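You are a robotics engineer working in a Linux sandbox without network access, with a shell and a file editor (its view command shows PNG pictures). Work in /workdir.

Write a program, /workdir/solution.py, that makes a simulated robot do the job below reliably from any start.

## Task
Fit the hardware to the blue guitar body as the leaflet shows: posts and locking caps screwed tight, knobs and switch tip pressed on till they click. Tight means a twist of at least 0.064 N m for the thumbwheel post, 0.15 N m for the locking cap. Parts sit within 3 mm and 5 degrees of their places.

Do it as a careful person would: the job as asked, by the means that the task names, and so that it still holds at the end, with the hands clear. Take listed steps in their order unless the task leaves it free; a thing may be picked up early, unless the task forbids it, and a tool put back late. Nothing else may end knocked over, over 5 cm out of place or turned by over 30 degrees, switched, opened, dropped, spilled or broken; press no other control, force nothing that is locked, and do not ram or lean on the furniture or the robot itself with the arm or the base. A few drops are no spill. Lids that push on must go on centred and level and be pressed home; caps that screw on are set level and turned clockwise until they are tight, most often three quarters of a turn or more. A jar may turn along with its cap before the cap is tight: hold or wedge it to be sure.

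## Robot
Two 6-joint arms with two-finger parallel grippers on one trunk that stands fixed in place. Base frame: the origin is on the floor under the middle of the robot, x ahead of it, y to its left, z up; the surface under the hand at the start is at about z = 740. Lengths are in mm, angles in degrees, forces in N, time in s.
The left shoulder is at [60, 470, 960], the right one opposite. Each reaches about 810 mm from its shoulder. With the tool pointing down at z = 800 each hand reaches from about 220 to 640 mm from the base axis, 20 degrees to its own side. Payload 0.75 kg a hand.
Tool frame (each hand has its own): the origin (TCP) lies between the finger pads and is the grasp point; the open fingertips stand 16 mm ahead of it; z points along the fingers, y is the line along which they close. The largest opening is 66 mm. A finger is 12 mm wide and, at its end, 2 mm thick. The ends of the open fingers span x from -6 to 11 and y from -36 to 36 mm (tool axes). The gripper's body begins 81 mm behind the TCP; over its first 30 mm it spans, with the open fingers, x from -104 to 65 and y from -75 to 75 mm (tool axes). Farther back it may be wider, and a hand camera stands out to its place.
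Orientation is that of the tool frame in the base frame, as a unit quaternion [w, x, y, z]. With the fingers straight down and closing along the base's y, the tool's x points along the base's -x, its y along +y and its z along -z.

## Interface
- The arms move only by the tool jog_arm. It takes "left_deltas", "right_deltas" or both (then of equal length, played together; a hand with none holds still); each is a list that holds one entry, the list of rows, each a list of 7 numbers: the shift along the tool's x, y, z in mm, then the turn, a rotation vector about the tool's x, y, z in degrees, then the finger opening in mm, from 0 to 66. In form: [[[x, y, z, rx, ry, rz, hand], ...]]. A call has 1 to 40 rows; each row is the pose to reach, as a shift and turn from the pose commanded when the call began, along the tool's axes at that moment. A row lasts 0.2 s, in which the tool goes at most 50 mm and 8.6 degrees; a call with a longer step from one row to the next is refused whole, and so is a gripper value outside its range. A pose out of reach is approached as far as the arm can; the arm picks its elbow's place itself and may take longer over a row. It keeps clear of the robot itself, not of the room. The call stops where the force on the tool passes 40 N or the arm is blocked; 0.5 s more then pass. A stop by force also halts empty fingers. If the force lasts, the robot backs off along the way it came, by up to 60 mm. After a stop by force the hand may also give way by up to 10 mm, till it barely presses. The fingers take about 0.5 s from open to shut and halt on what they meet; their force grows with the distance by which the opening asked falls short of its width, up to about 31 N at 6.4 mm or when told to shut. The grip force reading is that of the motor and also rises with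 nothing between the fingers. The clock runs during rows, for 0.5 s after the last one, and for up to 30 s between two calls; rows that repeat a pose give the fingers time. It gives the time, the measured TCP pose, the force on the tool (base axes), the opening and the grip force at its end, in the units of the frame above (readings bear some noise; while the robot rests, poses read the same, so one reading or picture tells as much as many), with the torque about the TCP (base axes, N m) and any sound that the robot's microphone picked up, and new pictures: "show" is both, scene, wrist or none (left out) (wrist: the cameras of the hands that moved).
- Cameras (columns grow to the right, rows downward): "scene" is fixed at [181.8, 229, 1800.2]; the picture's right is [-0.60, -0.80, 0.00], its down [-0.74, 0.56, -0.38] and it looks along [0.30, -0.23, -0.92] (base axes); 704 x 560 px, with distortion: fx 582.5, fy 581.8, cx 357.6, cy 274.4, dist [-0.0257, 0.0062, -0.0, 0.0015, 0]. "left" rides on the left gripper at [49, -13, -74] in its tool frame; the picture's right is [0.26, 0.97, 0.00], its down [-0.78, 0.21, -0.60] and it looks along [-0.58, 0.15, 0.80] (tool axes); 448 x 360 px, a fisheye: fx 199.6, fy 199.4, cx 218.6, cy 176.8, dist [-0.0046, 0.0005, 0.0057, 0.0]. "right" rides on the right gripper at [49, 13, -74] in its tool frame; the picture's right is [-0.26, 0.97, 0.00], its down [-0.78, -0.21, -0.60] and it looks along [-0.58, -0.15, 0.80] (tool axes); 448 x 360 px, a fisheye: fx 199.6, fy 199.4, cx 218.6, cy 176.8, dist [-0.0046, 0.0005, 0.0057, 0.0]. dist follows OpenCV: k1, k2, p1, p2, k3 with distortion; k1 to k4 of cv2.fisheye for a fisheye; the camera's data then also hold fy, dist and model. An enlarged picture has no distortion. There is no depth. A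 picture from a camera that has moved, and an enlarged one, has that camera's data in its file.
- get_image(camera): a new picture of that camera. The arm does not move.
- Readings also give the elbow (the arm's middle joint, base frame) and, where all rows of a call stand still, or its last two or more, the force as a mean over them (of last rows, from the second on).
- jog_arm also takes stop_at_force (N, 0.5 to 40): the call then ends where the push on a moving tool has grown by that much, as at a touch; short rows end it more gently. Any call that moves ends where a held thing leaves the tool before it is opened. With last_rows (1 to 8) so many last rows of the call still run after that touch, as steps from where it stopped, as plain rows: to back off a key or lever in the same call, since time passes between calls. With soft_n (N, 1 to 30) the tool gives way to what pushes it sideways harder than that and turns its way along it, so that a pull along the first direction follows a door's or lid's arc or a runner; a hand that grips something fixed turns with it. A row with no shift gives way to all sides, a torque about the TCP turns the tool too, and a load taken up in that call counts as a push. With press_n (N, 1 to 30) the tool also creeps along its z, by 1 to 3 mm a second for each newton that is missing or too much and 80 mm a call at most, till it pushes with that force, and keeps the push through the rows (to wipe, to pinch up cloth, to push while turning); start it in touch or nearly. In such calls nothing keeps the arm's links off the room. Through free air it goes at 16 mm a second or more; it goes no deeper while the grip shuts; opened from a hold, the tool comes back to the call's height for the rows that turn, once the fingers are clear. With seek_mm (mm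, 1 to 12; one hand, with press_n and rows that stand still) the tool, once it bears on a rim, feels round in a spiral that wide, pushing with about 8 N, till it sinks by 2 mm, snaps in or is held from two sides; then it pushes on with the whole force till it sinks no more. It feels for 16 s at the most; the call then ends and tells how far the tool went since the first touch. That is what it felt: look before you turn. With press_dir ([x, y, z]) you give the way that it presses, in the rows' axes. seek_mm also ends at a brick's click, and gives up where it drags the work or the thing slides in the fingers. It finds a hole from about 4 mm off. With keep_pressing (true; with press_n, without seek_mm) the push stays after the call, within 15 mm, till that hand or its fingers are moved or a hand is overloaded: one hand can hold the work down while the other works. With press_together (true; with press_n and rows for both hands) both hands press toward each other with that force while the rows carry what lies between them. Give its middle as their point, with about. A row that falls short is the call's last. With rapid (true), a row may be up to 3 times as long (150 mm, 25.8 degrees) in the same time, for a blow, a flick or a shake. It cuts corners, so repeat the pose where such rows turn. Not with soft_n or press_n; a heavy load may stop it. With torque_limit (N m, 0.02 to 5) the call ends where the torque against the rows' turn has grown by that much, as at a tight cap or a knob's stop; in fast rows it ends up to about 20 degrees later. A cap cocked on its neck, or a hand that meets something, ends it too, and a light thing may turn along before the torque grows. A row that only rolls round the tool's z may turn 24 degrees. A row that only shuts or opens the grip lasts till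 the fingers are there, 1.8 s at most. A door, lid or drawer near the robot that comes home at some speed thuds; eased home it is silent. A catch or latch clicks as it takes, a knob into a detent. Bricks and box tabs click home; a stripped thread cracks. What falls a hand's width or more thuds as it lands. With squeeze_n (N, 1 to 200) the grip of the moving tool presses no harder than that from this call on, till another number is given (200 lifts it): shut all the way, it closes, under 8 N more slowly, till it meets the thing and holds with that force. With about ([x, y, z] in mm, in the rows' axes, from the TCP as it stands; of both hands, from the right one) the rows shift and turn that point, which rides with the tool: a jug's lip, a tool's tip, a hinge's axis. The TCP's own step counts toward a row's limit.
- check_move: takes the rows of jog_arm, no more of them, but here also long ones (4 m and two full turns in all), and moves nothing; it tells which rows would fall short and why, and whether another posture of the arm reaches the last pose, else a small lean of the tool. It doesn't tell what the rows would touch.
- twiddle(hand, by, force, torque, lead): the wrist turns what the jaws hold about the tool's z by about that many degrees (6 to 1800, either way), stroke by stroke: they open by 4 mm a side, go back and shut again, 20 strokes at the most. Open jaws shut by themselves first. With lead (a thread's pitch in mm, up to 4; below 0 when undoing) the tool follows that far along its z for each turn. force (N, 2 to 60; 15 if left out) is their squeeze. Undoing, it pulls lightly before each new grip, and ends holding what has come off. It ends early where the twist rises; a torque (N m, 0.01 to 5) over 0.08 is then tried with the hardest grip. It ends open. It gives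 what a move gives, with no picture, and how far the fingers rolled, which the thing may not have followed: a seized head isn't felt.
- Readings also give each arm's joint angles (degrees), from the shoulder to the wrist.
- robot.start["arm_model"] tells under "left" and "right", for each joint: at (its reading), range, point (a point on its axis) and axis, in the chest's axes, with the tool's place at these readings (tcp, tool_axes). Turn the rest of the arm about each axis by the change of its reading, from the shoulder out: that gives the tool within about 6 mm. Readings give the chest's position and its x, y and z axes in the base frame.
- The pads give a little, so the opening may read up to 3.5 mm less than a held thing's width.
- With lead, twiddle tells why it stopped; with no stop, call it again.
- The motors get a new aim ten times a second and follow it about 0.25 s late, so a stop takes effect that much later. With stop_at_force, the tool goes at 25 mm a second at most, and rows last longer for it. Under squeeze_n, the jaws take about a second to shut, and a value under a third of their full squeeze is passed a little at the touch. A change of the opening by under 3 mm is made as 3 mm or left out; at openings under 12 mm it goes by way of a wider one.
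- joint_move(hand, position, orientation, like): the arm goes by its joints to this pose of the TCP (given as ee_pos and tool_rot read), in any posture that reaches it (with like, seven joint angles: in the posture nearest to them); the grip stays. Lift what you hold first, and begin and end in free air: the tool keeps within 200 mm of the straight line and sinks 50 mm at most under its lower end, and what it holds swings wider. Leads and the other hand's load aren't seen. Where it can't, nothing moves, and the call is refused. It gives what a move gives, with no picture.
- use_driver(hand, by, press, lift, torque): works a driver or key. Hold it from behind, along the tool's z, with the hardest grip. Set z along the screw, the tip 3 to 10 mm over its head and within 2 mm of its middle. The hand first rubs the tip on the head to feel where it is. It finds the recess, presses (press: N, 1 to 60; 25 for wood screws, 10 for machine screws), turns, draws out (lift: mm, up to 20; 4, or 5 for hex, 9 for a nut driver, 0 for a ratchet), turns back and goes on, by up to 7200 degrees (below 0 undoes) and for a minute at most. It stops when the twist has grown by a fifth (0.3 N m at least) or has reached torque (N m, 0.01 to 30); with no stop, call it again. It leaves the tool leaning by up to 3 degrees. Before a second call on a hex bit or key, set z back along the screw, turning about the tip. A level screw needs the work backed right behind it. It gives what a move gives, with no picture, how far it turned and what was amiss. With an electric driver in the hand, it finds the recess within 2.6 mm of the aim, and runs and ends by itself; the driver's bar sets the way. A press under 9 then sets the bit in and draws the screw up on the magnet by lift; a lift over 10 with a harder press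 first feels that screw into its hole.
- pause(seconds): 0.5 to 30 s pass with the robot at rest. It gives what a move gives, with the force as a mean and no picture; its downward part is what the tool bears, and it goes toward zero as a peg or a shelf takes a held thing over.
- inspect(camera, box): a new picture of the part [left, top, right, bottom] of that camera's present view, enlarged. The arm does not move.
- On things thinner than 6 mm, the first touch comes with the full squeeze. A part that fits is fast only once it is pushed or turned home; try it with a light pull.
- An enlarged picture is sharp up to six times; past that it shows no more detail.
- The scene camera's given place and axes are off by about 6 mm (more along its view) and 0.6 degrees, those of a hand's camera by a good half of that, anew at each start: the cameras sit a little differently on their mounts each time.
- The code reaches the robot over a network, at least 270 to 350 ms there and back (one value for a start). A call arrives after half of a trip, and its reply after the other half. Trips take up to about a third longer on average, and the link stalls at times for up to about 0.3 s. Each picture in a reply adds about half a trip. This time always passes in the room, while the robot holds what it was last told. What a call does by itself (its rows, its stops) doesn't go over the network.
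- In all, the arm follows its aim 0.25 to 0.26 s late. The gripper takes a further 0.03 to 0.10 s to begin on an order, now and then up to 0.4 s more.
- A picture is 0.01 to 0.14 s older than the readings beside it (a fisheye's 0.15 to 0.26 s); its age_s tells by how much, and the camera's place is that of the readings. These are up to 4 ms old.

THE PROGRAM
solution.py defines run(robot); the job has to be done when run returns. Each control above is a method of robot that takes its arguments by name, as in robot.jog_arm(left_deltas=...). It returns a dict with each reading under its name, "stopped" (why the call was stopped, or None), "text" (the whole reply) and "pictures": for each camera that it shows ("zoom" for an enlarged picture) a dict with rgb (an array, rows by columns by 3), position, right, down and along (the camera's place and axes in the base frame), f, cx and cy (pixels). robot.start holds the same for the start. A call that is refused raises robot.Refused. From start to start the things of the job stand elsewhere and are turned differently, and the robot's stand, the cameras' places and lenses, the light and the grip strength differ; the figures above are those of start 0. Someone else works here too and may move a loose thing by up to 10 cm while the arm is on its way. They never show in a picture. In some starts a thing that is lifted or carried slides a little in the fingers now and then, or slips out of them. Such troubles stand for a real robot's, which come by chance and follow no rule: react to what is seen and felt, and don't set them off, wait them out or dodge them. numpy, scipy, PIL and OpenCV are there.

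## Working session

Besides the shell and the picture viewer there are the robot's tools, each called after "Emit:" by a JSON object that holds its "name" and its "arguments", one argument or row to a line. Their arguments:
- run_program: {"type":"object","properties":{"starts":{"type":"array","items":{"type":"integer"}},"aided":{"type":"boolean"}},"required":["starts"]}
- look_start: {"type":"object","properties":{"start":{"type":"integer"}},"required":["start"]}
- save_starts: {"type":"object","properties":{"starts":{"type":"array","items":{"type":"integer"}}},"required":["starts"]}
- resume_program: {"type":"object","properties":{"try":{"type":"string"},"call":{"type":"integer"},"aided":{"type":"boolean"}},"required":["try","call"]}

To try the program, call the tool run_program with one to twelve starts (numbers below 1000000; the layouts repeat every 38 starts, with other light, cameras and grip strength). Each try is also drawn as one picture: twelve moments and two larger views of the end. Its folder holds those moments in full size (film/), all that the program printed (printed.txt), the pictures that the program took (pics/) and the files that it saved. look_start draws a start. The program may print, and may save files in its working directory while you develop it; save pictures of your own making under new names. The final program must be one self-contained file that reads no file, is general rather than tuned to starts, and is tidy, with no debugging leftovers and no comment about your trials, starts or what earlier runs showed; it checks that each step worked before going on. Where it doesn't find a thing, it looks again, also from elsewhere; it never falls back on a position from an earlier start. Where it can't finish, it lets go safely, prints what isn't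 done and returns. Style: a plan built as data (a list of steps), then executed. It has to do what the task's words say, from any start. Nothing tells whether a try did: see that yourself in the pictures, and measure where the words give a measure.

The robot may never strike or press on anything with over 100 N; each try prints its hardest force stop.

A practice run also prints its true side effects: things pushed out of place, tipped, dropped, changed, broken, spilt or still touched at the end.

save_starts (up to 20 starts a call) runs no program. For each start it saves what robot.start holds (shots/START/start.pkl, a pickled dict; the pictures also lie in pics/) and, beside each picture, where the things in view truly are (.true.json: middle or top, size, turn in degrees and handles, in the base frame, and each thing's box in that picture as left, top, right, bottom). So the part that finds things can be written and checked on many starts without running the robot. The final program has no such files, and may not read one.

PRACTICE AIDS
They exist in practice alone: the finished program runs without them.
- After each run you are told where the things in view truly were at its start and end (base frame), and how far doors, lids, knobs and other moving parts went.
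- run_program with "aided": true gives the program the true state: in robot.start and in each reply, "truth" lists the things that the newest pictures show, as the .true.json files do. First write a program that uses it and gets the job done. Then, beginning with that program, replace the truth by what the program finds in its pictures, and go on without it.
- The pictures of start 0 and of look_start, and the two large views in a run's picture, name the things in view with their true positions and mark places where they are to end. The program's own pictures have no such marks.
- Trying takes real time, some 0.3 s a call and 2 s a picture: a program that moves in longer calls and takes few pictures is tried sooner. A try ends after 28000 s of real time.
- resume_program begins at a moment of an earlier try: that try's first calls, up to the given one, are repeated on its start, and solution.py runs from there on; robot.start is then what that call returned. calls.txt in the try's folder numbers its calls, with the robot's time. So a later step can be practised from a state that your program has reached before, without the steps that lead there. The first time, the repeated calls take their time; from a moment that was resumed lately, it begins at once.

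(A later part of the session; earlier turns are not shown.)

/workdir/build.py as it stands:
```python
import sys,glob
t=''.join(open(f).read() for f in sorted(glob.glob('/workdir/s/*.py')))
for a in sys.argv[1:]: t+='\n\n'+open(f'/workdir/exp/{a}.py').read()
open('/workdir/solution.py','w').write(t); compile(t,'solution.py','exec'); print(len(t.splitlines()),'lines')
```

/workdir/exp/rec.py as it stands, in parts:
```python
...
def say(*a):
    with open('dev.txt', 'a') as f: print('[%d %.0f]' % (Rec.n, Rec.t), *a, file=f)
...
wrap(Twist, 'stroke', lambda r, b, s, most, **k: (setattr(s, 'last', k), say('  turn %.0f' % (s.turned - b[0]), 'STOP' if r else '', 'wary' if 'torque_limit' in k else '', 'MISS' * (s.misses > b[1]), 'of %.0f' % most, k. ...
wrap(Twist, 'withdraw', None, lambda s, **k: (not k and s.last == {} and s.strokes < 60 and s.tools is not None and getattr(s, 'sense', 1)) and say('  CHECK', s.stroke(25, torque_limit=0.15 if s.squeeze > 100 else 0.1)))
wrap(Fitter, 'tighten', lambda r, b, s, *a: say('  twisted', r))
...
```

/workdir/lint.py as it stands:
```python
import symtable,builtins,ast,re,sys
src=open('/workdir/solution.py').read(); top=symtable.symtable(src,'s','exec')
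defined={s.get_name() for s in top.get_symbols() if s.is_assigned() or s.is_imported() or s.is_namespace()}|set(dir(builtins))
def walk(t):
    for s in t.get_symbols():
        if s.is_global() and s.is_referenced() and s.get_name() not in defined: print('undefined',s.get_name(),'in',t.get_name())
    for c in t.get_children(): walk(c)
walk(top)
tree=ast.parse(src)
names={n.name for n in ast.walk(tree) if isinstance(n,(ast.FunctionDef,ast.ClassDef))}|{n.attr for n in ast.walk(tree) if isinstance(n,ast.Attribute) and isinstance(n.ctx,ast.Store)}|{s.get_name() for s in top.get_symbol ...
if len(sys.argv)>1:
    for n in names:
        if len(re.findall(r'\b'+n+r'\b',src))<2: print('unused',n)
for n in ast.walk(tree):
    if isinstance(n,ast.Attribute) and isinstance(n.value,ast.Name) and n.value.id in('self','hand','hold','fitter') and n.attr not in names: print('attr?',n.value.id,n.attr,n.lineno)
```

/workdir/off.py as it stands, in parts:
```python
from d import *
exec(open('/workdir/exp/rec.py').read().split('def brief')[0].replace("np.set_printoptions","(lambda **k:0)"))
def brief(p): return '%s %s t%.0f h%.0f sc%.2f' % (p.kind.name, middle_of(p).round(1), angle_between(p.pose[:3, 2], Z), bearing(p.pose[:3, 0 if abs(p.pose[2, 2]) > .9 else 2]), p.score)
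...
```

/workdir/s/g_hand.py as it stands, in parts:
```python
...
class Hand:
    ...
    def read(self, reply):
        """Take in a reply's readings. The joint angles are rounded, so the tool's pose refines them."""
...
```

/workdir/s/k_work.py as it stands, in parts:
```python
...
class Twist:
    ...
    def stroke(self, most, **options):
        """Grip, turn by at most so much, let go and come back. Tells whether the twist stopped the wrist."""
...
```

View /workdir/pics/a.png

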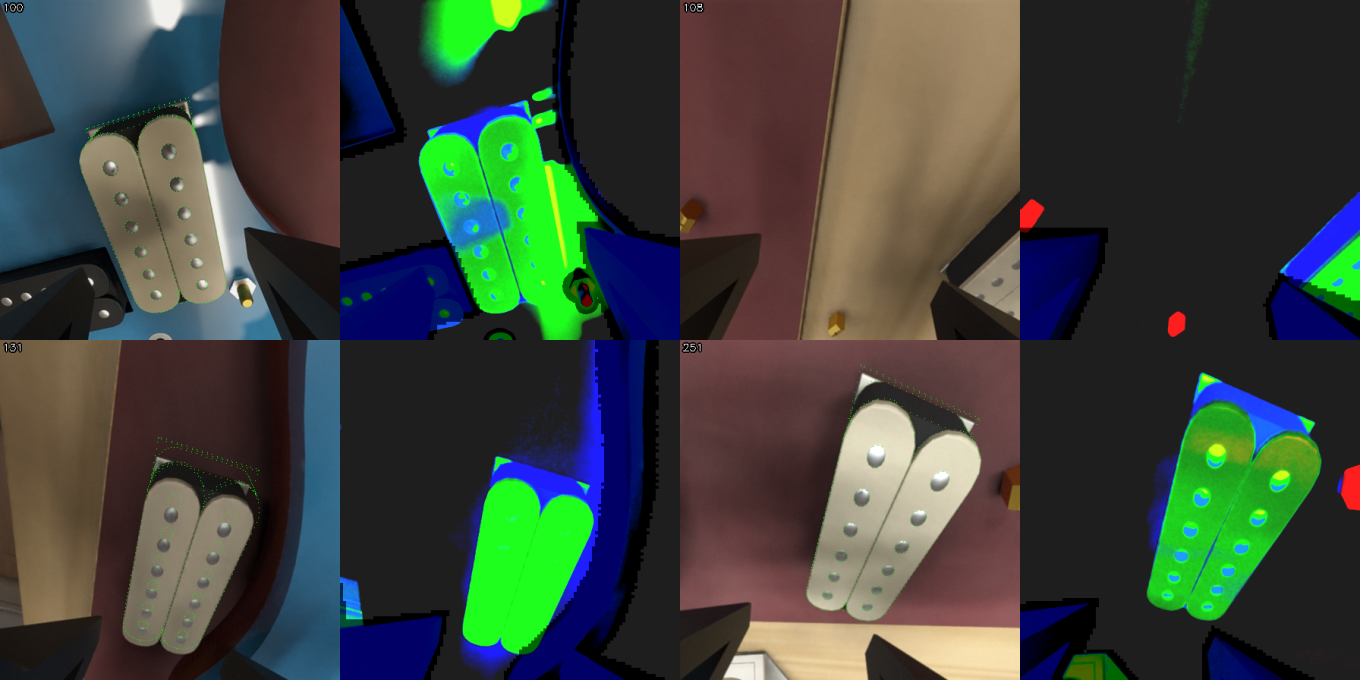

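```bash
cd /workdir && python3 - <<'EOF'
t=open('exp/rec.py').read()
a="say('  CHECK', s.stroke(25, torque_limit=0.15 if s.squeeze > 100 else 0.1))"
assert a in t
t=t.replace(a,"say('  CHECK', next((lim for lim in ((0.34, 0.27, 0.22, 0.18, 0.15, 0.12) if s.squeeze > 100 else (0.1, 0.07)) if s.misses < 1 and s.stroke(25, torque_limit=lim)), False))")
open('exp/rec.py','w').write(t)
EOF
(timeout 550 python3 mock.py runs/014_start10/state_*_0.pkl 'range(9)' 2>&1 | cut -c1-200) & (timeout 550 python3 mock.py runs/015_start30/state_647_13.pkl 'range(13,20)' 2>&1 | cut -c1-200); wait; python3 build.py && python3 lint.py 1
```

```text
13 tailpiece at (0, 92) sim 78 cpu 1 [r via 0>0] [l F 15>15] l45/156
14 locking cap at (43, 92) sim 226 cpu 2 [r F 45>45] r32/136 stroke left 135 lean 20 n20/1595
15 locking cap at (-43, 92) sim 228 cpu 1 [r F 37>38] r32/136 stroke left 180 lean 0 n18/1595
16 knob at (-92, 18) sim 60 cpu 1 [r F 38>38] r22/140
17 knob at (-108, 72) sim 85 cpu 2 [r via 22>32] [r F 35>53] r44/139
18 knob at (-92, 128) sim 78 cpu 9 [r F 28>60] r44/139
19 switch tip at (78, -144) sim 45 cpu 1 [r F 34>53] r44/136
0 black pickup at (0, 0) sim 45 cpu 1 [l F 53>53] l31/156
1 cream pickup at (0, -88) sim 76 cpu 2 [l via 39>45] [r F 38>38] r31/156
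2 pickup ring at (0, 0) sim 47 cpu 1 [l F 44>45] l33/153
3 pickup ring at (0, -88) sim 73 cpu 1 [l via 1>0] [r F 30>30] r46/153
4 thumbwheel post at (43, 44) sim 281 cpu 4 [r via 15>28] [r F 9>38] r43/142 stroke left 80 lean 35 n27/1595
5 thumbwheel post at (-43, 44) sim 261 cpu 3 [r via 26>15] [r F 45>45] r30/143 stroke left 125 lean 20 n21/1595
6 bridge at (0, 44) sim 81 cpu 18 [r F 38>38] r32/156
7 saddle at (26.25, 44) sim 46 cpu 1 [l F 30>30] l44/134
8 saddle at (15.75, 44) sim 35 cpu 1 [l F 30>30] l44/134
2356 lines
unused run
attr? self STIFFNESS 1280
attr? self snug 2313
attr? self SIZE 487
attr? self SPREAD 974
attr? self MOUNT 982
attr? self OFFSET 985
attr? self SPREAD 1012
attr? self SPREAD 1019
attr? self mouth 2313
attr? self SPREAD 973
attr? self SHIFT 978
attr? self FLEX 985
attr? self OFFSET 1001
attr? self CORNER 500
attr? self CORNER 491
attr? self SIZE 501
attr? self SIZE 501
attr? self OFFSET 996
```

```bash
cd /workdir && cat s/b_shapes.py s/f_kinematics.py
```

```text
# -------------------------------------------------------------------- shapes

def circle(radius, z, at=(0, 0), sides=32):
    angles = np.arange(sides) * 2 * np.pi / sides
    return np.c_[at[0] + radius * np.cos(angles), at[1] + radius * np.sin(angles), np.full(sides, float(z))]


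def oblong(half_x, half_y, z, at=(0, 0), radius=0.0):
    """The outline of a level rectangle with rounded corners."""
    arc = np.radians(np.linspace(0, 90, 6 if radius else 1))
    points = [(sx * (half_x - radius) + radius * np.cos(a + k * np.pi / 2),
               sy * (half_y - radius) + radius * np.sin(a + k * np.pi / 2))
              for k, (sx, sy) in enumerate(((1, 1), (-1, 1), (-1, -1), (1, -1))) for a in arc]
    return np.c_[np.add(points, at), np.full(len(points), float(z))]


def lathe(*profile, at=(0, 0), sides=32):
    """A round solid, from pairs of radius and height."""
    return np.vstack([circle(radius, z, at, sides) for radius, z in profile])


def block(half_x, half_y, bottom, top, at=(0, 0), radius=0.0):
    return np.vstack([oblong(half_x, half_y, z, at, radius) for z in (bottom, top)])


class Shape:
    """Convex solids, and closed outlines that face the way their points wind."""

    def __init__(self, solids, outlines=(), spacing=1.0):
        self.solids, self.outlines, self.planes, edges = [], outlines, [], []
        for points in solids:
            hull = ConvexHull(points)
            self.solids.append(points[hull.vertices])
            self.planes.append(np.unique(hull.equations.round(5) + 0.0, axis=0))
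            normals = hull.equations[:, :3]
            for face, (corners, neighbours) in enumerate(zip(hull.simplices, hull.neighbors)):
                edges += [(*points[np.delete(corners, k)], normals[face], normals[other])
                          for k, other in enumerate(neighbours)
                          if other > face and normals[face] @ normals[other] < 0.99999]
        for points in outlines:
            following = np.roll(points, -1, axis=0)
            facing = unit(np.cross(points, following).sum(axis=0))
            edges += [(a, b, facing, facing) for a, b in zip(points, following)]
        samples = []
        for a, b, left, right in edges:
            count = int(norm(b - a) / spacing + 0.999)
            samples += [(a + (b - a) * (k + 0.5) / count, (b - a) / count, left, right) for k in range(count)]
        self.points, self.steps, self.left, self.right = np.array(samples).transpose(1, 0, 2)
        self.sharp = (self.left * self.right).sum(axis=1) < np.cos(np.radians(35))
        self.sharp |= (self.left == self.right).all(axis=1)
        self.radius = norm(self.points, axis=1).max()

    def contains(self, points, margin=0.0):
        """Which of the points lie in the solids, grown by the margin."""
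        return np.any([(points @ planes[:, :3].T + planes[:, 3] < margin).all(axis=1) for planes in self.planes], axis=0)

    def hides(self, points, eye, margin=-0.15):
        """Which of the points the solids, grown by the margin, hide from the eye."""
        hidden = np.zeros(len(points), bool)
        for planes in self.planes:
            outside = points @ planes[:, :3].T + planes[:, 3] - margin
            rate = (eye - points) @ planes[:, :3].T
            crossing = -outside / np.where(abs(rate) < 1e-9, 1e-9, rate)
            enter = np.where(rate < 0, crossing, 0).max(axis=1)
            leave = np.where(rate >= 0, crossing, 1).min(axis=1)
            hidden |= np.maximum(enter, 0) < np.minimum(leave, 1)
        return hidden

    def cast(self, eye, rays):
        """For each ray from the eye, the solid that it meets first (-1 for none) and the normal there."""
        nearest, solids, normals = np.full(len(rays), np.inf), np.full(len(rays), -1), np.zeros_like(rays)
        for number, planes in enumerate(self.planes):
            rate = planes[:, :3] @ rays.T + 1e-12
            crossing = -(planes[:, :3] @ eye + planes[:, 3])[:, None] / rate
            entries, leave = np.where(rate < 0, crossing, 0), np.where(rate < 0, np.inf, crossing).min(axis=0)
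            hit = np.flatnonzero(entries.max(axis=0) < np.minimum(leave, nearest))
            nearest[hit], solids[hit] = entries[:, hit].max(axis=0), number
            normals[hit] = planes[entries[:, hit].argmax(axis=0), :3]
        return solids, normals

    def visible_edges(self, eye):
        """The edge samples seen from the eye, and whether each lies on a silhouette."""
        sight = eye - self.points
        left, right = (sight * self.left).sum(axis=1) > 0, (sight * self.right).sum(axis=1) > 0
        seen = np.flatnonzero((left != right) | (self.sharp & left & right))
        if len(self.planes) > 1 or self.sharp.all():
            seen = seen[~self.hides(self.points[seen], eye)]
        return seen, (left != right)[seen]



def joined(*groups, spacing=1.0):
    """One shape made of copies of others. Each group is a shape, a height and its places."""
    copies = [(shape, (*at, z)) for shape, z, places in groups for at in places]
    return Shape([solid + shift for shape, shift in copies for solid in shape.solids],
                 [outline + shift for shape, shift in copies for outline in shape.outlines], spacing)

# ---------------------------------------------------------------- kinematics

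SIDES = {'left': -1, 'right': 1}
JOINT_AXES = np.array([Z, Y, Y, Z, Y, Z])
LINKS = np.array([[0, 0, 0], [59.55, 0, 300], [0, 0, 300], [0, 0, 0], [0, 0, 0], [0, 0, 199.74]])
JOINT_RANGE = np.array([[-150, -95, 20, -160, 12, -168], [150, 69, 168, 160, 120, 168]])
LONGEST_SPAN = 592
MOUNTS = {'left': pose((48.63, -12.85, -73.8), turn((-31.18, -23.96, 72.45))),
          'right': pose((48.63, 12.85, -73.8), turn((-25.72, -33.37, 100.82)))}


def chain(joints):
    """The joints' axes and origins and the tool's pose, seen from the shoulder."""
    rotation, place, axes, origins = np.eye(3), np.zeros(3), [], []
    for angle, axis, link in zip(joints, JOINT_AXES, LINKS):
        axes.append(rotation @ axis)
        origins.append(place)
        rotation = rotation @ turn(axis * angle)
        place = place + rotation @ link
    return np.array(axes), np.array(origins), pose(place, rotation)


def forward(joints):
    return chain(joints)[2]


def span_of(tools):
    """How far the wrist is from the shoulder."""
    return norm(tools[..., :3, 3] - LINKS[5, 2] * tools[..., :3, 2], axis=-1)


def backward(tools):
    """The joint angles for tool poses seen from the shoulder; NaN beyond the arm's reach."""
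    wrist = tools[..., :3, 3] - LINKS[5, 2] * tools[..., :3, 2]
    upper, lower, span = norm(LINKS[1]), norm(LINKS[2]), span_of(tools)
    span = np.where((span > 10) & (span < upper + lower), span, np.nan)
    crank = np.arctan2(LINKS[1, 0], LINKS[1, 2])
    waist = np.arctan2(wrist[..., 1], wrist[..., 0])
    shoulder = np.arccos(wrist[..., 2] / span) - np.arccos((upper ** 2 + span ** 2 - lower ** 2) / (2 * upper * span))
    elbow = np.arccos((span ** 2 - upper ** 2 - lower ** 2) / (2 * upper * lower))
    cos, sin, cos_pitch, sin_pitch = np.cos(waist), np.sin(waist), np.cos(shoulder + elbow), np.sin(shoulder + elbow)
    forearm = np.stack([cos * cos_pitch, sin * cos_pitch, -sin_pitch, -sin, cos, 0 * cos,
                        cos * sin_pitch, sin * sin_pitch, cos_pitch], axis=-1).reshape(*cos.shape, 3, 3)
    rest = np.moveaxis(forearm @ tools[..., :3, :3], (-2, -1), (0, 1))
    return np.degrees(np.stack([waist, shoulder - crank, elbow + crank, np.arctan2(rest[1, 2], rest[0, 2]),
                                np.arccos(rest[2, 2].clip(-1, 1)), np.arctan2(rest[2, 1], -rest[2, 0])], axis=-1))


def jacobian(joints):
    """The tool's shift and turn for one degree of each joint."""
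    axes, origins, tool = chain(joints)
    return np.vstack([np.radians(np.cross(axes, tool[:3, 3] - origins)).T, axes.T])


def weight_on(joints):
    """Gravity's torque about each joint, roughly in N m."""
    axes, origins, tool = chain(joints)
    centres = np.array([0.65 * origins[2], (origins[2] + origins[3]) / 2, apply(tool, (-15, 0, -110))])
    carried = np.array([[1, 1, 1], [1, 1, 1], [0, 1, 1], [0, 0, 1], [0, 0, 1], [0, 0, 1]])
    levers = carried @ centres - carried.sum(axis=1, keepdims=True) * origins
    return (axes[:, 1] * levers[:, 0] - axes[:, 0] * levers[:, 1]) / 100


class Calibration:
    """Where a hand and its camera truly are, as learnt from pictures of known shapes."""

    SHIFT, OFFSET, FLEX, MOUNT = slice(0, 3), slice(3, 9), slice(9, 15), slice(15, 21)
    SPREAD = np.r_[70, 70, 4, 2, 0.7, 0.8, 3, 3, 3, 1e-3, 0.05, 0.1, 0.3, 0.3, 0.3, 3.5, 3.5, 4, 0.3, 0.3, 0.3]
    PLAY = np.r_[0.35, 0.35, 0.35, 0.1, 0.1, 0.1]

    def __init__(self, side, shoulder):
        self.side, self.nominal = side, shoulder
        self.errors, self.sightings = np.zeros(len(self.SPREAD)), []
        self.covariance = np.diag(self.SPREAD ** 2)

    @property
    def shoulder(self):
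        return pose(self.errors[self.SHIFT]) @ self.nominal

    @property
    def mount(self):
        return moved(MOUNTS[self.side], self.errors[self.MOUNT])

    def bend(self, joints):
        return self.errors[self.OFFSET] + self.errors[self.FLEX] * weight_on(joints)

    def tool(self, joints):
        return self.shoulder @ forward(joints + self.bend(joints))

    def camera(self, joints):
        return self.tool(joints) @ self.mount

    def joints(self, tool):
        """The joint readings at which the tool truly has this pose."""
        true = backward(inverse(self.shoulder) @ tool)
        return true if np.isnan(true[0]) else true - self.bend(true - self.errors[self.OFFSET])

    def strain(self, tools):
        """The rough joint readings for many tool poses, and how awkward each pose is; infinite out of reach."""
        tools = inverse(self.shoulder) @ tools
        joints, span = backward(tools) - self.errors[self.OFFSET], span_of(tools)
        room = np.minimum(joints - JOINT_RANGE[0], JOINT_RANGE[1] - joints).min(axis=-1)
        strain = ramp(span, 560, 600) ** 2 + ramp(room, 15, 0) + 3 * ramp(joints[..., 1], 64, 69)
        return joints, np.where((room > 0) & (span < LONGEST_SPAN), strain, np.inf)

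    def note(self, joints, seen, information):
        """Add a shape's pose as the camera saw it: the body's, or with no joints the fingers'."""
        self.sightings.append((joints, seen, information))

    def misfits(self, errors):
        self.errors = errors
        rows = [errors / self.SPREAD]
        for joints, seen, information in self.sightings:
            camera = self.mount if joints is None else self.camera(joints)
            rows.append(information @ change_to(np.eye(4), camera @ seen))
        return np.concatenate(rows)

    def solve(self):
        result = least_squares(self.misfits, self.errors, x_scale=self.SPREAD, loss='soft_l1', f_scale=2, max_nfev=12)
        self.errors, self.covariance = result.x, np.linalg.inv(result.jac.T @ result.jac)

    def weigh(self, found, eye, play):
        """The weights for a fit's misfit, allowing for the play of the arm."""
        covariance = np.linalg.inv(found.information / 4 + np.eye(6) * 1e-4) + spread_about(pose(eye), np.eye(4), play)
        return np.linalg.cholesky(np.linalg.inv(covariance)).T
```

```bash
cd /workdir && python3 - <<'EOF'
t=open('s/b_shapes.py').read().replace("\n\n\n\ndef joined","\n\n\ndef joined"); open('s/b_shapes.py','w').write(t)
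EOF
python3 build.py rec x5 && rm -rf s_016 && cp -r s s_016; df -h /workdir | tail -1
```

```text
2479 lines
/dev/vda        252G  8.1G   74G  10% /
```

Emit:
{"name": "run_program", "arguments": {
  "starts": [30,13,12,1,53,55,57,41,43,49,54,40]
}}

```text
start 30: the program ran to its end; ended at 2781 s after 1197 calls; force stops 0; side effects: none; picture: runs/016_start30/film.png
truly, at the start (base frame, mm): black humbucker pickup middle [597.0, 375.0, 762.0], turned -90.0 degrees; pickup ring middle [464.0, 373.0, 752.0], turned 111.0 degrees; cream humbucker pickup middle [615.0, 312.0, 762.0], turned -69.0 degrees; pickup ring middle [507.0, 282.0, 752.0], turned -100.0 degrees; guitar bridge middle [587.0, -275.0, 755.0], turned -90.0 degrees; brass saddle middle [575.0, 231.0, 756.0], turned -127.0 degrees; brass saddle middle [343.0, 245.0, 756.0], turned 106.0 degrees; brass saddle middle [451.0, 234.0, 756.0], turned 120.0 degrees; brass saddle middle [637.0, 238.0, 756.0], turned -18.0 degrees; brass saddle middle [682.0, 232.0, 747.0], turned 125.0 degrees; brass saddle middle [532.0, 341.0, 756.0], turned 79.0 degrees; tailpiece middle [435.0, -368.0, 755.0], turned -47.0 degrees; thumbwheel post middle [477.0, -263.0, 767.0], turned -90.0 degrees; locking cap middle [522.0, -312.0, 755.0], turned -50.0 degrees; thumbwheel post middle [610.0, -328.0, 760.0], turned 167.0 degrees; locking cap middle [432.0, -450.0, 746.0], turned -105.0 degrees
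truly, at the end (base frame, mm): black humbucker pickup middle [491.0, -2.0, 790.0], turned -90.0 degrees; pickup ring middle [490.0, -90.0, 796.0], turned 90.0 degrees; cream humbucker pickup middle [491.0, -90.0, 790.0], turned 90.0 degrees; pickup ring middle [490.0, -2.0, 796.0], turned 90.0 degrees; guitar bridge middle [491.0, 42.0, 805.0], turned -90.0 degrees; brass saddle middle [517.0, 42.0, 812.0], turned 90.0 degrees; brass saddle middle [497.0, 41.0, 812.0], turned -90.0 degrees; brass saddle middle [507.0, 42.0, 812.0], turned -90.0 degrees; brass saddle middle [486.0, 41.0, 812.0], turned -90.0 degrees; brass saddle middle [475.0, 41.0, 812.0], turned -90.0 degrees; brass saddle middle [465.0, 41.0, 812.0], turned -90.0 degrees; tailpiece middle [491.0, 90.0, 801.0], turned 89.0 degrees; thumbwheel post middle [534.0, 42.0, 797.0], turned 48.0 degrees; locking cap middle [534.0, 90.0, 814.0], turned -144.0 degrees; thumbwheel post middle [448.0, 42.0, 797.0], turned -78.0 degrees; locking cap middle [448.0, 90.0, 814.0], turned 159.0 degrees
thumbwheel post at (43, 44): it cannot be put on as it is held; setting it aside
knob at (-108, 72): it is not where it was; looking again

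start 13: the program ran to its end; ended at 2976 s after 1343 calls; force stops 0; side effects: none; picture: runs/016_start13/film.png
truly, at the start (base frame, mm): black humbucker pickup middle [588.0, 259.0, 762.0], turned -122.0 degrees; pickup ring middle [370.0, 280.0, 752.0], turned 168.0 degrees; cream humbucker pickup middle [547.0, 180.0, 762.0], turned -90.0 degrees; pickup ring middle [422.0, 180.0, 752.0], turned -90.0 degrees; guitar bridge middle [616.0, -394.0, 754.0], turned 108.0 degrees; brass saddle middle [461.0, 221.0, 756.0], turned -48.0 degrees; brass saddle middle [511.0, 271.0, 756.0], turned -80.0 degrees; brass saddle middle [504.0, 139.0, 756.0], turned 59.0 degrees; brass saddle middle [491.0, 170.0, 756.0], turned -49.0 degrees; brass saddle middle [606.0, 192.0, 756.0], turned 42.0 degrees; brass saddle middle [458.0, 242.0, 756.0], turned -166.0 degrees; tailpiece middle [537.0, -465.0, 755.0], turned -90.0 degrees; thumbwheel post middle [361.0, -443.0, 760.0], turned -169.0 degrees; locking cap middle [483.0, -388.0, 755.0], turned 75.0 degrees; thumbwheel post middle [639.0, -459.0, 751.0], turned 74.0 degrees; locking cap middle [433.0, -554.0, 746.0], turned 77.0 degrees
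truly, at the end (base frame, mm): black humbucker pickup middle [440.0, -106.0, 790.0], turned -90.0 degrees; pickup ring middle [441.0, -194.0, 796.0], turned 90.0 degrees; cream humbucker pickup middle [441.0, -194.0, 790.0], turned 90.0 degrees; pickup ring middle [440.0, -107.0, 796.0], turned 90.0 degrees; guitar bridge middle [441.0, -61.0, 805.0], turned 90.0 degrees; brass saddle middle [446.0, -61.0, 812.0], turned -90.0 degrees; brass saddle middle [415.0, -61.0, 812.0], turned -90.0 degrees; brass saddle middle [468.0, -61.0, 812.0], turned 91.0 degrees; brass saddle middle [457.0, -61.0, 812.0], turned -90.0 degrees; brass saddle middle [436.0, -61.0, 812.0], turned 90.0 degrees; brass saddle middle [425.0, -61.0, 812.0], turned -90.0 degrees; tailpiece middle [441.0, -13.0, 801.0], turned 89.0 degrees; thumbwheel post middle [484.0, -61.0, 797.0], turned -118.0 degrees; locking cap middle [398.0, -13.0, 814.0], turned -58.0 degrees; thumbwheel post middle [398.0, -61.0, 797.0], turned 145.0 degrees; locking cap middle [484.0, -13.0, 814.0], turned 2.0 degrees
cream pickup at (0, -88): it is not where it was; looking again
cream pickup at (0, -88): it cannot be put on as it is held; setting it aside
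pickup ring at (0, -88): it slipped out of the fingers; looking again
thumbwheel post at (43, 44): the fingers did not get hold of it; looking again
saddle at (-26.25, 44): it cannot be put on as it is held; setting it aside
locking cap at (43, 92): it slipped out of the fingers; looking again
knob at (-108, 72): it is not where it was; looking again

start 12: the program ran to its end; ended at 3456 s after 1604 calls; force stops 0; side effects: none; picture: runs/016_start12/film.png
truly, at the start (base frame, mm): black humbucker pickup middle [611.0, 361.0, 762.0], turned 3.0 degrees; pickup ring middle [512.0, 357.0, 752.0], turned 90.0 degrees; cream humbucker pickup middle [716.0, 245.0, 762.0], turned -107.0 degrees; pickup ring middle [587.0, 243.0, 752.0], turned -72.0 degrees; guitar bridge middle [739.0, -306.0, 751.0], turned -150.0 degrees; brass saddle middle [459.0, 308.0, 756.0], turned 26.0 degrees; brass saddle middle [440.0, 259.0, 756.0], turned 38.0 degrees; brass saddle middle [540.0, 399.0, 756.0], turned 50.0 degrees; brass saddle middle [499.0, 232.0, 756.0], turned -118.0 degrees; brass saddle middle [723.0, 338.0, 747.0], turned 83.0 degrees; brass saddle middle [573.0, 317.0, 756.0], turned -170.0 degrees; tailpiece middle [637.0, -365.0, 755.0], turned -90.0 degrees; thumbwheel post middle [383.0, -379.0, 760.0], turned 75.0 degrees; locking cap middle [511.0, -280.0, 755.0], turned -99.0 degrees; thumbwheel post middle [549.0, -322.0, 760.0], turned -12.0 degrees; locking cap middle [589.0, -398.0, 755.0], turned -2.0 degrees
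truly, at the end (base frame, mm): black humbucker pickup middle [540.0, -1.0, 790.0], turned 89.0 degrees; pickup ring middle [539.0, -89.0, 796.0], turned -91.0 degrees; cream humbucker pickup middle [539.0, -89.0, 790.0], turned 89.0 degrees; pickup ring middle [541.0, -1.0, 796.0], turned -91.0 degrees; guitar bridge middle [540.0, 42.0, 805.0], turned 89.0 degrees; brass saddle middle [535.0, 42.0, 812.0], turned -91.0 degrees; brass saddle middle [556.0, 42.0, 812.0], turned -91.0 degrees; brass saddle middle [525.0, 42.0, 812.0], turned 89.0 degrees; brass saddle middle [566.0, 42.0, 812.0], turned -90.0 degrees; brass saddle middle [514.0, 43.0, 812.0], turned 89.0 degrees; brass saddle middle [546.0, 42.0, 812.0], turned -90.0 degrees; tailpiece middle [540.0, 91.0, 801.0], turned 90.0 degrees; thumbwheel post middle [497.0, 43.0, 797.0], turned -97.0 degrees; locking cap middle [497.0, 91.0, 814.0], turned -94.0 degrees; thumbwheel post middle [583.0, 42.0, 797.0], turned -113.0 degrees; locking cap middle [583.0, 90.0, 814.0], turned -7.0 degrees
thumbwheel post at (43, 44): it cannot be put on as it is held; setting it aside
bridge at (0, 44): it is not where it was; looking again
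saddle at (5.25, 44): it does not go in; setting it aside
saddle at (5.25, 44): it is not where it was; looking again
locking cap at (43, 92): it is not where it was; looking again
knob at (-92, 128): the fingers did not get hold of it; looking again
knob at (-92, 128): it cannot be put on as it is held; setting it aside

start 1: the program ran to its end; ended at 2649 s after 1173 calls; force stops 0; side effects: none; picture: runs/016_start1/film.png
truly, at the start (base frame, mm): black humbucker pickup middle [686.0, 362.0, 759.0], turned 101.0 degrees; pickup ring middle [673.0, 255.0, 751.0], turned 82.0 degrees; cream humbucker pickup middle [532.0, 272.0, 762.0], turned 50.0 degrees; pickup ring middle [441.0, 283.0, 752.0], turned -171.0 degrees; guitar bridge middle [636.0, -276.0, 755.0], turned -126.0 degrees; brass saddle middle [349.0, 397.0, 756.0], turned 102.0 degrees; brass saddle middle [555.0, 341.0, 756.0], turned -138.0 degrees; brass saddle middle [333.0, 260.0, 756.0], turned 95.0 degrees; brass saddle middle [613.0, 332.0, 756.0], turned -94.0 degrees; brass saddle middle [391.0, 292.0, 756.0], turned 125.0 degrees; brass saddle middle [380.0, 395.0, 756.0], turned -168.0 degrees; tailpiece middle [612.0, -364.0, 755.0], turned 119.0 degrees; thumbwheel post middle [496.0, -355.0, 760.0], turned 52.0 degrees; locking cap middle [385.0, -269.0, 755.0], turned -153.0 degrees; thumbwheel post middle [517.0, -281.0, 760.0], turned -17.0 degrees; locking cap middle [414.0, -433.0, 755.0], turned -66.0 degrees
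truly, at the end (base frame, mm): black humbucker pickup middle [491.0, -4.0, 790.0], turned 90.0 degrees; pickup ring middle [493.0, -91.0, 796.0], turned 90.0 degrees; cream humbucker pickup middle [492.0, -91.0, 790.0], turned 90.0 degrees; pickup ring middle [492.0, -5.0, 796.0], turned 90.0 degrees; guitar bridge middle [492.0, 40.0, 805.0], turned -90.0 degrees; brass saddle middle [476.0, 40.0, 812.0], turned -90.0 degrees; brass saddle middle [497.0, 40.0, 812.0], turned 90.0 degrees; brass saddle middle [487.0, 40.0, 812.0], turned -90.0 degrees; brass saddle middle [508.0, 40.0, 812.0], turned -90.0 degrees; brass saddle middle [518.0, 41.0, 812.0], turned -90.0 degrees; brass saddle middle [465.0, 40.0, 812.0], turned 90.0 degrees; tailpiece middle [492.0, 88.0, 801.0], turned -91.0 degrees; thumbwheel post middle [449.0, 41.0, 797.0], turned -101.0 degrees; locking cap middle [535.0, 88.0, 814.0], turned 72.0 degrees; thumbwheel post middle [535.0, 40.0, 797.0], turned -166.0 degrees; locking cap middle [449.0, 89.0, 814.0], turned 107.0 degrees

start 53: the program ran to its end; ended at 2515 s after 1090 calls; force stops 0; side effects: none; picture: runs/016_start53/film.png
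truly, at the start (base frame, mm): black humbucker pickup middle [636.0, 241.0, 758.0], turned -153.0 degrees; pickup ring middle [422.0, 325.0, 752.0], turned -90.0 degrees; cream humbucker pickup middle [547.0, 230.0, 762.0], turned -90.0 degrees; pickup ring middle [422.0, 230.0, 752.0], turned -90.0 degrees; guitar bridge middle [508.0, -364.0, 755.0], turned -168.0 degrees; brass saddle middle [349.0, 241.0, 756.0], turned -59.0 degrees; brass saddle middle [489.0, 269.0, 756.0], turned 179.0 degrees; brass saddle middle [539.0, 300.0, 756.0], turned 52.0 degrees; brass saddle middle [287.0, 334.0, 756.0], turned -16.0 degrees; brass saddle middle [427.0, 272.0, 756.0], turned -37.0 degrees; brass saddle middle [488.0, 318.0, 756.0], turned 22.0 degrees; tailpiece middle [640.0, -400.0, 752.0], turned 39.0 degrees; thumbwheel post middle [335.0, -382.0, 760.0], turned 53.0 degrees; locking cap middle [573.0, -414.0, 755.0], turned -96.0 degrees; thumbwheel post middle [555.0, -366.0, 760.0], turned -104.0 degrees; locking cap middle [276.0, -434.0, 755.0], turned -75.0 degrees
truly, at the end (base frame, mm): black humbucker pickup middle [442.0, -55.0, 790.0], turned -90.0 degrees; pickup ring middle [442.0, -143.0, 796.0], turned 90.0 degrees; cream humbucker pickup middle [442.0, -143.0, 790.0], turned 90.0 degrees; pickup ring middle [442.0, -55.0, 796.0], turned 90.0 degrees; guitar bridge middle [441.0, -11.0, 805.0], turned -90.0 degrees; brass saddle middle [468.0, -11.0, 812.0], turned 90.0 degrees; brass saddle middle [447.0, -11.0, 812.0], turned 91.0 degrees; brass saddle middle [436.0, -11.0, 812.0], turned 89.0 degrees; brass saddle middle [426.0, -11.0, 812.0], turned -90.0 degrees; brass saddle middle [457.0, -11.0, 812.0], turned 90.0 degrees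; brass saddle middle [415.0, -10.0, 812.0], turned -90.0 degrees; tailpiece middle [442.0, 37.0, 801.0], turned 89.0 degrees; thumbwheel post middle [398.0, -11.0, 797.0], turned 177.0 degrees; locking cap middle [485.0, 37.0, 814.0], turned -166.0 degrees; thumbwheel post middle [484.0, -11.0, 797.0], turned -101.0 degrees; locking cap middle [399.0, 37.0, 814.0], turned 91.0 degrees

start 55: the program ran to its end; ended at 3169 s after 1462 calls; force stops 0; side effects: none; picture: runs/016_start55/film.png
truly, at the start (base frame, mm): black humbucker pickup middle [629.0, 341.0, 762.0], turned 35.0 degrees; pickup ring middle [461.0, 348.0, 752.0], turned -48.0 degrees; cream humbucker pickup middle [597.0, 230.0, 762.0], turned -90.0 degrees; pickup ring middle [501.0, 233.0, 752.0], turned -41.0 degrees; guitar bridge middle [584.0, -342.0, 755.0], turned 82.0 degrees; brass saddle middle [403.0, 185.0, 756.0], turned -146.0 degrees; brass saddle middle [560.0, 348.0, 756.0], turned -126.0 degrees; brass saddle middle [570.0, 277.0, 756.0], turned 18.0 degrees; brass saddle middle [386.0, 270.0, 756.0], turned -110.0 degrees; brass saddle middle [337.0, 261.0, 756.0], turned 8.0 degrees; brass saddle middle [436.0, 182.0, 756.0], turned 128.0 degrees; tailpiece middle [404.0, -378.0, 755.0], turned -42.0 degrees; thumbwheel post middle [489.0, -297.0, 760.0], turned 140.0 degrees; locking cap middle [581.0, -416.0, 755.0], turned 56.0 degrees; thumbwheel post middle [677.0, -322.0, 751.0], turned -118.0 degrees; locking cap middle [614.0, -487.0, 755.0], turned -103.0 degrees
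truly, at the end (base frame, mm): black humbucker pickup middle [492.0, -55.0, 790.0], turned 90.0 degrees; pickup ring middle [491.0, -144.0, 796.0], turned 89.0 degrees; cream humbucker pickup middle [491.0, -143.0, 790.0], turned 89.0 degrees; pickup ring middle [492.0, -55.0, 796.0], turned 90.0 degrees; guitar bridge middle [492.0, -11.0, 805.0], turned 90.0 degrees; brass saddle middle [508.0, -11.0, 812.0], turned 90.0 degrees; brass saddle middle [466.0, -11.0, 812.0], turned -91.0 degrees; brass saddle middle [498.0, -11.0, 812.0], turned 90.0 degrees; brass saddle middle [487.0, -11.0, 812.0], turned 90.0 degrees; brass saddle middle [476.0, -11.0, 812.0], turned -90.0 degrees; brass saddle middle [519.0, -12.0, 812.0], turned -91.0 degrees; tailpiece middle [492.0, 37.0, 801.0], turned -90.0 degrees; thumbwheel post middle [449.0, -11.0, 797.0], turned -88.0 degrees; locking cap middle [535.0, 36.0, 814.0], turned -12.0 degrees; thumbwheel post middle [535.0, -12.0, 797.0], turned -118.0 degrees; locking cap middle [449.0, 37.0, 814.0], turned -45.0 degrees
thumbwheel post at (43, 44): it is not where it was; looking again
thumbwheel post at (43, 44): it is not where it was; looking again
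thumbwheel post at (-43, 44): it does not go in; setting it aside
thumbwheel post at (-43, 44): it is not where it was; looking again
saddle at (-15.75, 44): it does not go in; setting it aside

start 57: the program ran to its end; ended at 3650 s after 1638 calls; force stops 0; side effects: none; picture: runs/016_start57/film.png
truly, at the start (base frame, mm): black humbucker pickup middle [683.0, 326.0, 762.0], turned 103.0 degrees; pickup ring middle [554.0, 331.0, 752.0], turned -61.0 degrees; cream humbucker pickup middle [686.0, 251.0, 762.0], turned -93.0 degrees; pickup ring middle [487.0, 223.0, 752.0], turned -117.0 degrees; guitar bridge middle [627.0, -322.0, 755.0], turned 139.0 degrees; brass saddle middle [388.0, 331.0, 756.0], turned 103.0 degrees; brass saddle middle [396.0, 263.0, 756.0], turned -61.0 degrees; tailpiece middle [710.0, -406.0, 755.0], turned -92.0 degrees; thumbwheel post middle [707.0, -308.0, 760.0], turned 35.0 degrees; locking cap middle [384.0, -318.0, 755.0], turned 56.0 degrees; thumbwheel post middle [730.0, -354.0, 751.0], turned 100.0 degrees; locking cap middle [523.0, -499.0, 750.0], turned 143.0 degrees; black control knob middle [474.0, -383.0, 757.0], turned -1.0 degrees; black control knob middle [405.0, -393.0, 757.0], turned -41.0 degrees; black control knob middle [708.0, -465.0, 757.0], turned -60.0 degrees; amber switch tip middle [443.0, -355.0, 754.0], turned -1.0 degrees
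truly, at the end (base frame, mm): black humbucker pickup middle [537.0, -46.0, 790.0], turned -88.0 degrees; pickup ring middle [540.0, -134.0, 796.0], turned 92.0 degrees; cream humbucker pickup middle [540.0, -134.0, 790.0], turned 92.0 degrees; pickup ring middle [537.0, -46.0, 796.0], turned 92.0 degrees; guitar bridge middle [535.0, -2.0, 805.0], turned 92.0 degrees; tailpiece middle [533.0, 46.0, 801.0], turned -88.0 degrees; thumbwheel post middle [577.0, -1.0, 797.0], turned -167.0 degrees; locking cap middle [575.0, 47.0, 814.0], turned 152.0 degrees; thumbwheel post middle [491.0, -4.0, 797.0], turned -141.0 degrees; locking cap middle [489.0, 44.0, 814.0], turned -64.0 degrees; black control knob middle [443.0, -32.0, 804.0], turned 37.0 degrees; black control knob middle [425.0, 21.0, 804.0], turned 161.0 degrees; black control knob middle [439.0, 78.0, 804.0], turned 34.0 degrees; amber switch tip middle [444.0, -355.0, 754.0], turned -1.0 degrees; blue guitar body middle [536.0, -52.0, 782.0], turned -88.0 degrees; red parts board middle [543.0, -60.0, 751.0], turned -90.0 degrees
black pickup at (0, 0): it cannot be put on as it is held; setting it aside
cream pickup at (0, -88): it is not where it was; looking again
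thumbwheel post at (43, 44): it cannot be put on as it is held; setting it aside
saddle at (15.75, 44): it is not where it was; looking again
saddle at (15.75, 44): it does not go in; setting it aside
saddle at (5.25, 44): it is not where it was; looking again
saddle at (5.25, 44): it does not go in; setting it aside
saddle at (5.25, 44): it is not where it was; looking again
tailpiece at (0, 92): no grasp takes it to its place; looking again
locking cap at (-43, 92): it is not where it was; looking again
ut
    part = self.advance(part, step)
  File "solution.py", line 2471, in advance
    if Rec.t > LIMIT: raise RuntimeError('late')
                      ^^^^^^^^^^^^^^^^^^^^^^^^^^
RuntimeError: late

start 41: the program ran to its end; ended at 3125 s after 1455 calls; force stops 0; side effects: none; picture: runs/016_start41/film.png
truly, at the start (base frame, mm): black humbucker pickup middle [597.0, 225.0, 762.0], turned -90.0 degrees; pickup ring middle [476.0, 203.0, 752.0], turned -102.0 degrees; cream humbucker pickup middle [689.0, 146.0, 759.0], turned -70.0 degrees; pickup ring middle [462.0, 104.0, 752.0], turned -45.0 degrees; guitar bridge middle [587.0, -425.0, 755.0], turned -90.0 degrees; brass saddle middle [552.0, 189.0, 756.0], turned 77.0 degrees; brass saddle middle [393.0, 97.0, 756.0], turned -134.0 degrees; brass saddle middle [560.0, 84.0, 756.0], turned -51.0 degrees; brass saddle middle [337.0, 229.0, 756.0], turned -55.0 degrees; brass saddle middle [403.0, 191.0, 756.0], turned -84.0 degrees; brass saddle middle [391.0, 212.0, 756.0], turned -17.0 degrees; tailpiece middle [587.0, -515.0, 755.0], turned -90.0 degrees; thumbwheel post middle [302.0, -478.0, 751.0], turned -180.0 degrees; locking cap middle [723.0, -465.0, 746.0],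 turned 60.0 degrees; thumbwheel post middle [498.0, -511.0, 760.0], turned 10.0 degrees; locking cap middle [394.0, -602.0, 746.0], turned -13.0 degrees
truly, at the end (base frame, mm): black humbucker pickup middle [492.0, -156.0, 790.0], turned -90.0 degrees; pickup ring middle [491.0, -245.0, 796.0], turned -90.0 degrees; cream humbucker pickup middle [491.0, -244.0, 790.0], turned 90.0 degrees; pickup ring middle [492.0, -156.0, 796.0], turned 90.0 degrees; guitar bridge middle [491.0, -112.0, 805.0], turned -90.0 degrees; brass saddle middle [518.0, -112.0, 812.0], turned -90.0 degrees; brass saddle middle [476.0, -112.0, 812.0], turned -89.0 degrees; brass saddle middle [465.0, -112.0, 812.0], turned 92.0 degrees; tailpiece middle [492.0, -63.0, 801.0], turned -90.0 degrees; thumbwheel post middle [448.0, -112.0, 797.0], turned -118.0 degrees; thumbwheel post middle [534.0, -112.0, 797.0], turned -90.0 degrees; locking cap middle [448.0, -64.0, 814.0], turned 86.0 degrees; black control knob middle [399.0, -138.0, 804.0], turned 140.0 degrees; black control knob middle [399.0, -28.0, 804.0], turned -139.0 degrees; black control knob middle [383.0, -84.0, 804.0], turned 85.0 degrees; amber switch tip middle [569.0, -300.0, 806.0], turned 155.0 degrees
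thumbwheel post at (43, 44): it does not go in; setting it aside
saddle at (5.25, 44): it cannot be put on as it is held; setting it aside

start 43: the program ran to its end; ended at 2682 s after 1120 calls; force stops 0; side effects: none; picture: runs/016_start43/film.png
truly, at the start (base frame, mm): black humbucker pickup middle [644.0, 370.0, 762.0], turned -84.0 degrees; pickup ring middle [483.0, 393.0, 752.0], turned 168.0 degrees; cream humbucker pickup middle [689.0, 267.0, 758.0], turned -141.0 degrees; pickup ring middle [472.0, 280.0, 752.0], turned -90.0 degrees; guitar bridge middle [569.0, -246.0, 755.0], turned 86.0 degrees; brass saddle middle [597.0, 323.0, 756.0], turned -177.0 degrees; brass saddle middle [629.0, 316.0, 756.0], turned 43.0 degrees; brass saddle middle [334.0, 393.0, 756.0], turned 92.0 degrees; brass saddle middle [476.0, 325.0, 756.0], turned -18.0 degrees; brass saddle middle [572.0, 329.0, 756.0], turned 53.0 degrees; brass saddle middle [342.0, 369.0, 756.0], turned 49.0 degrees; tailpiece middle [610.0, -376.0, 755.0], turned 141.0 degrees; thumbwheel post middle [415.0, -266.0, 760.0], turned -45.0 degrees; locking cap middle [676.0, -219.0, 746.0], turned 121.0 degrees; thumbwheel post middle [512.0, -352.0, 760.0], turned 30.0 degrees; locking cap middle [462.0, -382.0, 755.0], turned -156.0 degrees
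truly, at the end (base frame, mm): black humbucker pickup middle [492.0, -4.0, 790.0], turned -90.0 degrees; pickup ring middle [493.0, -91.0, 796.0], turned 90.0 degrees; cream humbucker pickup middle [492.0, -92.0, 790.0], turned 90.0 degrees; pickup ring middle [492.0, -5.0, 796.0], turned 90.0 degrees; guitar bridge middle [491.0, 40.0, 805.0], turned 90.0 degrees; brass saddle middle [496.0, 40.0, 812.0], turned -90.0 degrees; brass saddle middle [486.0, 40.0, 812.0], turned 90.0 degrees; brass saddle middle [464.0, 40.0, 812.0], turned -89.0 degrees; brass saddle middle [507.0, 40.0, 812.0], turned -90.0 degrees; brass saddle middle [518.0, 40.0, 812.0], turned -90.0 degrees; brass saddle middle [475.0, 40.0, 812.0], turned -90.0 degrees; tailpiece middle [491.0, 88.0, 801.0], turned -90.0 degrees; thumbwheel post middle [534.0, 40.0, 797.0], turned -123.0 degrees; locking cap middle [534.0, 88.0, 814.0], turned 59.0 degrees; thumbwheel post middle [448.0, 40.0, 797.0], turned -116.0 degrees; locking cap middle [448.0, 88.0, 814.0], turned 23.0 degrees

start 49: the program ran to its end; ended at 3303 s after 1558 calls; force stops 0; side effects: none; picture: runs/016_start49/film.png
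truly, at the start (base frame, mm): black humbucker pickup middle [682.0, 399.0, 759.0], turned -119.0 degrees; pickup ring middle [436.0, 397.0, 752.0], turned 47.0 degrees; cream humbucker pickup middle [613.0, 306.0, 762.0], turned -65.0 degrees; pickup ring middle [452.0, 256.0, 752.0], turned -8.0 degrees; guitar bridge middle [587.0, -275.0, 755.0], turned -90.0 degrees; brass saddle middle [529.0, 323.0, 756.0], turned -172.0 degrees; brass saddle middle [338.0, 392.0, 756.0], turned 92.0 degrees; brass saddle middle [381.0, 281.0, 756.0], turned 27.0 degrees; brass saddle middle [499.0, 238.0, 756.0], turned -18.0 degrees; brass saddle middle [404.0, 313.0, 756.0], turned -66.0 degrees; brass saddle middle [345.0, 285.0, 756.0], turned -81.0 degrees; tailpiece middle [329.0, -356.0, 755.0], turned -16.0 degrees; thumbwheel post middle [689.0, -253.0, 751.0], turned -86.0 degrees; locking cap middle [702.0, -378.0, 746.0], turned -80.0 degrees; thumbwheel post middle [476.0, -369.0, 760.0], turned -19.0 degrees; locking cap middle [541.0, -470.0, 746.0], turned 42.0 degrees
truly, at the end (base frame, mm): black humbucker pickup middle [491.0, -3.0, 790.0], turned -90.0 degrees; pickup ring middle [491.0, -91.0, 796.0], turned 90.0 degrees; cream humbucker pickup middle [491.0, -91.0, 790.0], turned 90.0 degrees; pickup ring middle [492.0, -3.0, 796.0], turned 90.0 degrees; guitar bridge middle [491.0, 41.0, 805.0], turned -90.0 degrees; brass saddle middle [475.0, 41.0, 812.0], turned 90.0 degrees; brass saddle middle [464.0, 41.0, 812.0], turned -89.0 degrees; brass saddle middle [486.0, 41.0, 812.0], turned -90.0 degrees; brass saddle middle [517.0, 41.0, 812.0], turned -90.0 degrees; brass saddle middle [496.0, 41.0, 812.0], turned 89.0 degrees; brass saddle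 middle [507.0, 41.0, 812.0], turned 90.0 degrees; tailpiece middle [491.0, 89.0, 801.0], turned 90.0 degrees; thumbwheel post middle [534.0, 40.0, 797.0], turned -144.0 degrees; locking cap middle [534.0, 88.0, 814.0], turned -82.0 degrees; thumbwheel post middle [448.0, 41.0, 797.0], turned -123.0 degrees; locking cap middle [448.0, 89.0, 814.0], turned -22.0 degrees
cream pickup at (0, -88): it slipped out of the fingers; looking again
thumbwheel post at (-43, 44): it is not where it was; looking again
locking cap at (-43, 92): it does not go in; setting it aside
locking cap at (-43, 92): it does not go in; setting it aside
locking cap at (-43, 92): it cannot be put on as it is held; setting it aside
locking cap at (-43, 92): there is no place to set it down; looking again

start 54: the program ran to its end; ended at 2392 s after 995 calls; force stops 0; side effects: none; picture: runs/016_start54/film.png
truly, at the start (base frame, mm): black humbucker pickup middle [637.0, 383.0, 762.0], turned -81.0 degrees; pickup ring middle [472.0, 375.0, 752.0], turned -90.0 degrees; cream humbucker pickup middle [645.0, 266.0, 762.0], turned -167.0 degrees; pickup ring middle [470.0, 309.0, 752.0], turned -99.0 degrees; guitar bridge middle [664.0, -293.0, 755.0], turned 123.0 degrees; brass saddle middle [336.0, 293.0, 756.0], turned -74.0 degrees; brass saddle middle [600.0, 331.0, 756.0], turned 94.0 degrees; brass saddle middle [482.0, 251.0, 756.0], turned -152.0 degrees; brass saddle middle [406.0, 361.0, 756.0], turned 78.0 degrees; brass saddle middle [348.0, 360.0, 756.0], turned 153.0 degrees; brass saddle middle [334.0, 267.0, 756.0], turned -75.0 degrees; tailpiece middle [587.0, -365.0, 755.0], turned -90.0 degrees; thumbwheel post middle [533.0, -318.0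, 760.0], turned 28.0 degrees; locking cap middle [444.0, -346.0, 755.0], turned 92.0 degrees; thumbwheel post middle [336.0, -271.0, 760.0], turned 60.0 degrees; locking cap middle [618.0, -413.0, 755.0], turned 49.0 degrees
truly, at the end (base frame, mm): black humbucker pickup middle [491.0, -6.0, 790.0], turned -90.0 degrees; pickup ring middle [492.0, -93.0, 796.0], turned -90.0 degrees; cream humbucker pickup middle [491.0, -93.0, 790.0], turned 90.0 degrees; pickup ring middle [491.0, -6.0, 796.0], turned 90.0 degrees; guitar bridge middle [491.0, 39.0, 805.0], turned -90.0 degrees; brass saddle middle [497.0, 39.0, 812.0], turned 89.0 degrees; brass saddle middle [486.0, 39.0, 812.0], turned 90.0 degrees; brass saddle middle [518.0, 39.0, 812.0], turned 90.0 degrees; brass saddle middle [465.0, 39.0, 812.0], turned -89.0 degrees; brass saddle middle [476.0, 39.0, 812.0], turned -92.0 degrees; brass saddle middle [507.0, 39.0, 812.0], turned 90.0 degrees; tailpiece middle [492.0, 87.0, 801.0], turned 90.0 degrees; thumbwheel post middle [449.0, 38.0, 797.0], turned -109.0 degrees; locking cap middle [534.0, 86.0, 814.0], turned 3.0 degrees; thumbwheel post middle [535.0, 38.0, 797.0], turned -115.0 degrees; locking cap middle [448.0, 86.0, 814.0], turned 107.0 degrees
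bridge at (0, 44): it cannot be put on as it is held; setting it aside
switch tip at (78, -144): the fingers did not get hold of it; looking again

start 40: the program ran to its end; ended at 3200 s after 1355 calls; force stops 0; side effects: none; picture: runs/016_start40/film.png
truly, at the start (base frame, mm): black humbucker pickup middle [646.0, 274.0, 762.0], turned -5.0 degrees; pickup ring middle [411.0, 288.0, 752.0], turned 23.0 degrees; cream humbucker pickup middle [566.0, 159.0, 762.0], turned 14.0 degrees; pickup ring middle [472.0, 180.0, 752.0], turned -90.0 degrees; guitar bridge middle [587.0, -375.0, 755.0], turned -90.0 degrees; brass saddle middle [409.0, 187.0, 756.0], turned 155.0 degrees; brass saddle middle [630.0, 207.0, 756.0], turned 55.0 degrees; brass saddle middle [539.0, 257.0, 756.0], turned -150.0 degrees; brass saddle middle [499.0, 220.0, 756.0], turned 76.0 degrees; brass saddle middle [579.0, 219.0, 756.0], turned 149.0 degrees; brass saddle middle [654.0, 192.0, 756.0], turned 139.0 degrees; tailpiece middle [587.0, -465.0, 755.0], turned -90.0 degrees; thumbwheel post middle [677.0, -433.0, 750.0], turned 142.0 degrees; locking cap middle [550.0, -416.0, 755.0], turned -92.0 degrees; thumbwheel post middle [459.0, -458.0, 760.0], turned 32.0 degrees; locking cap middle [597.0, -549.0, 750.0], turned -142.0 degrees
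truly, at the end (base frame, mm): black humbucker pickup middle [492.0, -105.0, 790.0], turned -90.0 degrees; pickup ring middle [491.0, -194.0, 796.0], turned -90.0 degrees; cream humbucker pickup middle [492.0, -194.0, 790.0], turned 90.0 degrees; pickup ring middle [492.0, -106.0, 796.0], turned 90.0 degrees; guitar bridge middle [493.0, -61.0, 805.0], turned -90.0 degrees; brass saddle middle [488.0, -61.0, 812.0], turned 90.0 degrees; brass saddle middle [519.0, -61.0, 812.0], turned 90.0 degrees; brass saddle middle [467.0, -61.0, 812.0], turned -90.0 degrees; brass saddle middle [509.0, -61.0, 812.0], turned 90.0 degrees; brass saddle middle [498.0, -61.0, 812.0], turned 90.0 degrees; brass saddle middle [477.0, -61.0, 812.0], turned 90.0 degrees; tailpiece middle [493.0, -13.0, 801.0], turned -90.0 degrees; thumbwheel post middle [450.0, -61.0, 797.0], turned 107.0 degrees; locking cap middle [536.0, -13.0, 814.0], turned -150.0 degrees; thumbwheel post middle [536.0, -61.0, 797.0], turned -135.0 degrees; locking cap middle [450.0, -13.0, 814.0], turned -1.0 degrees
cream pickup at (0, -88): it is not where it was; looking again
thumbwheel post at (43, 44): no grasp takes it to its place; looking again
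saddle at (-5.25, 44): it is not where it was; looking again
```

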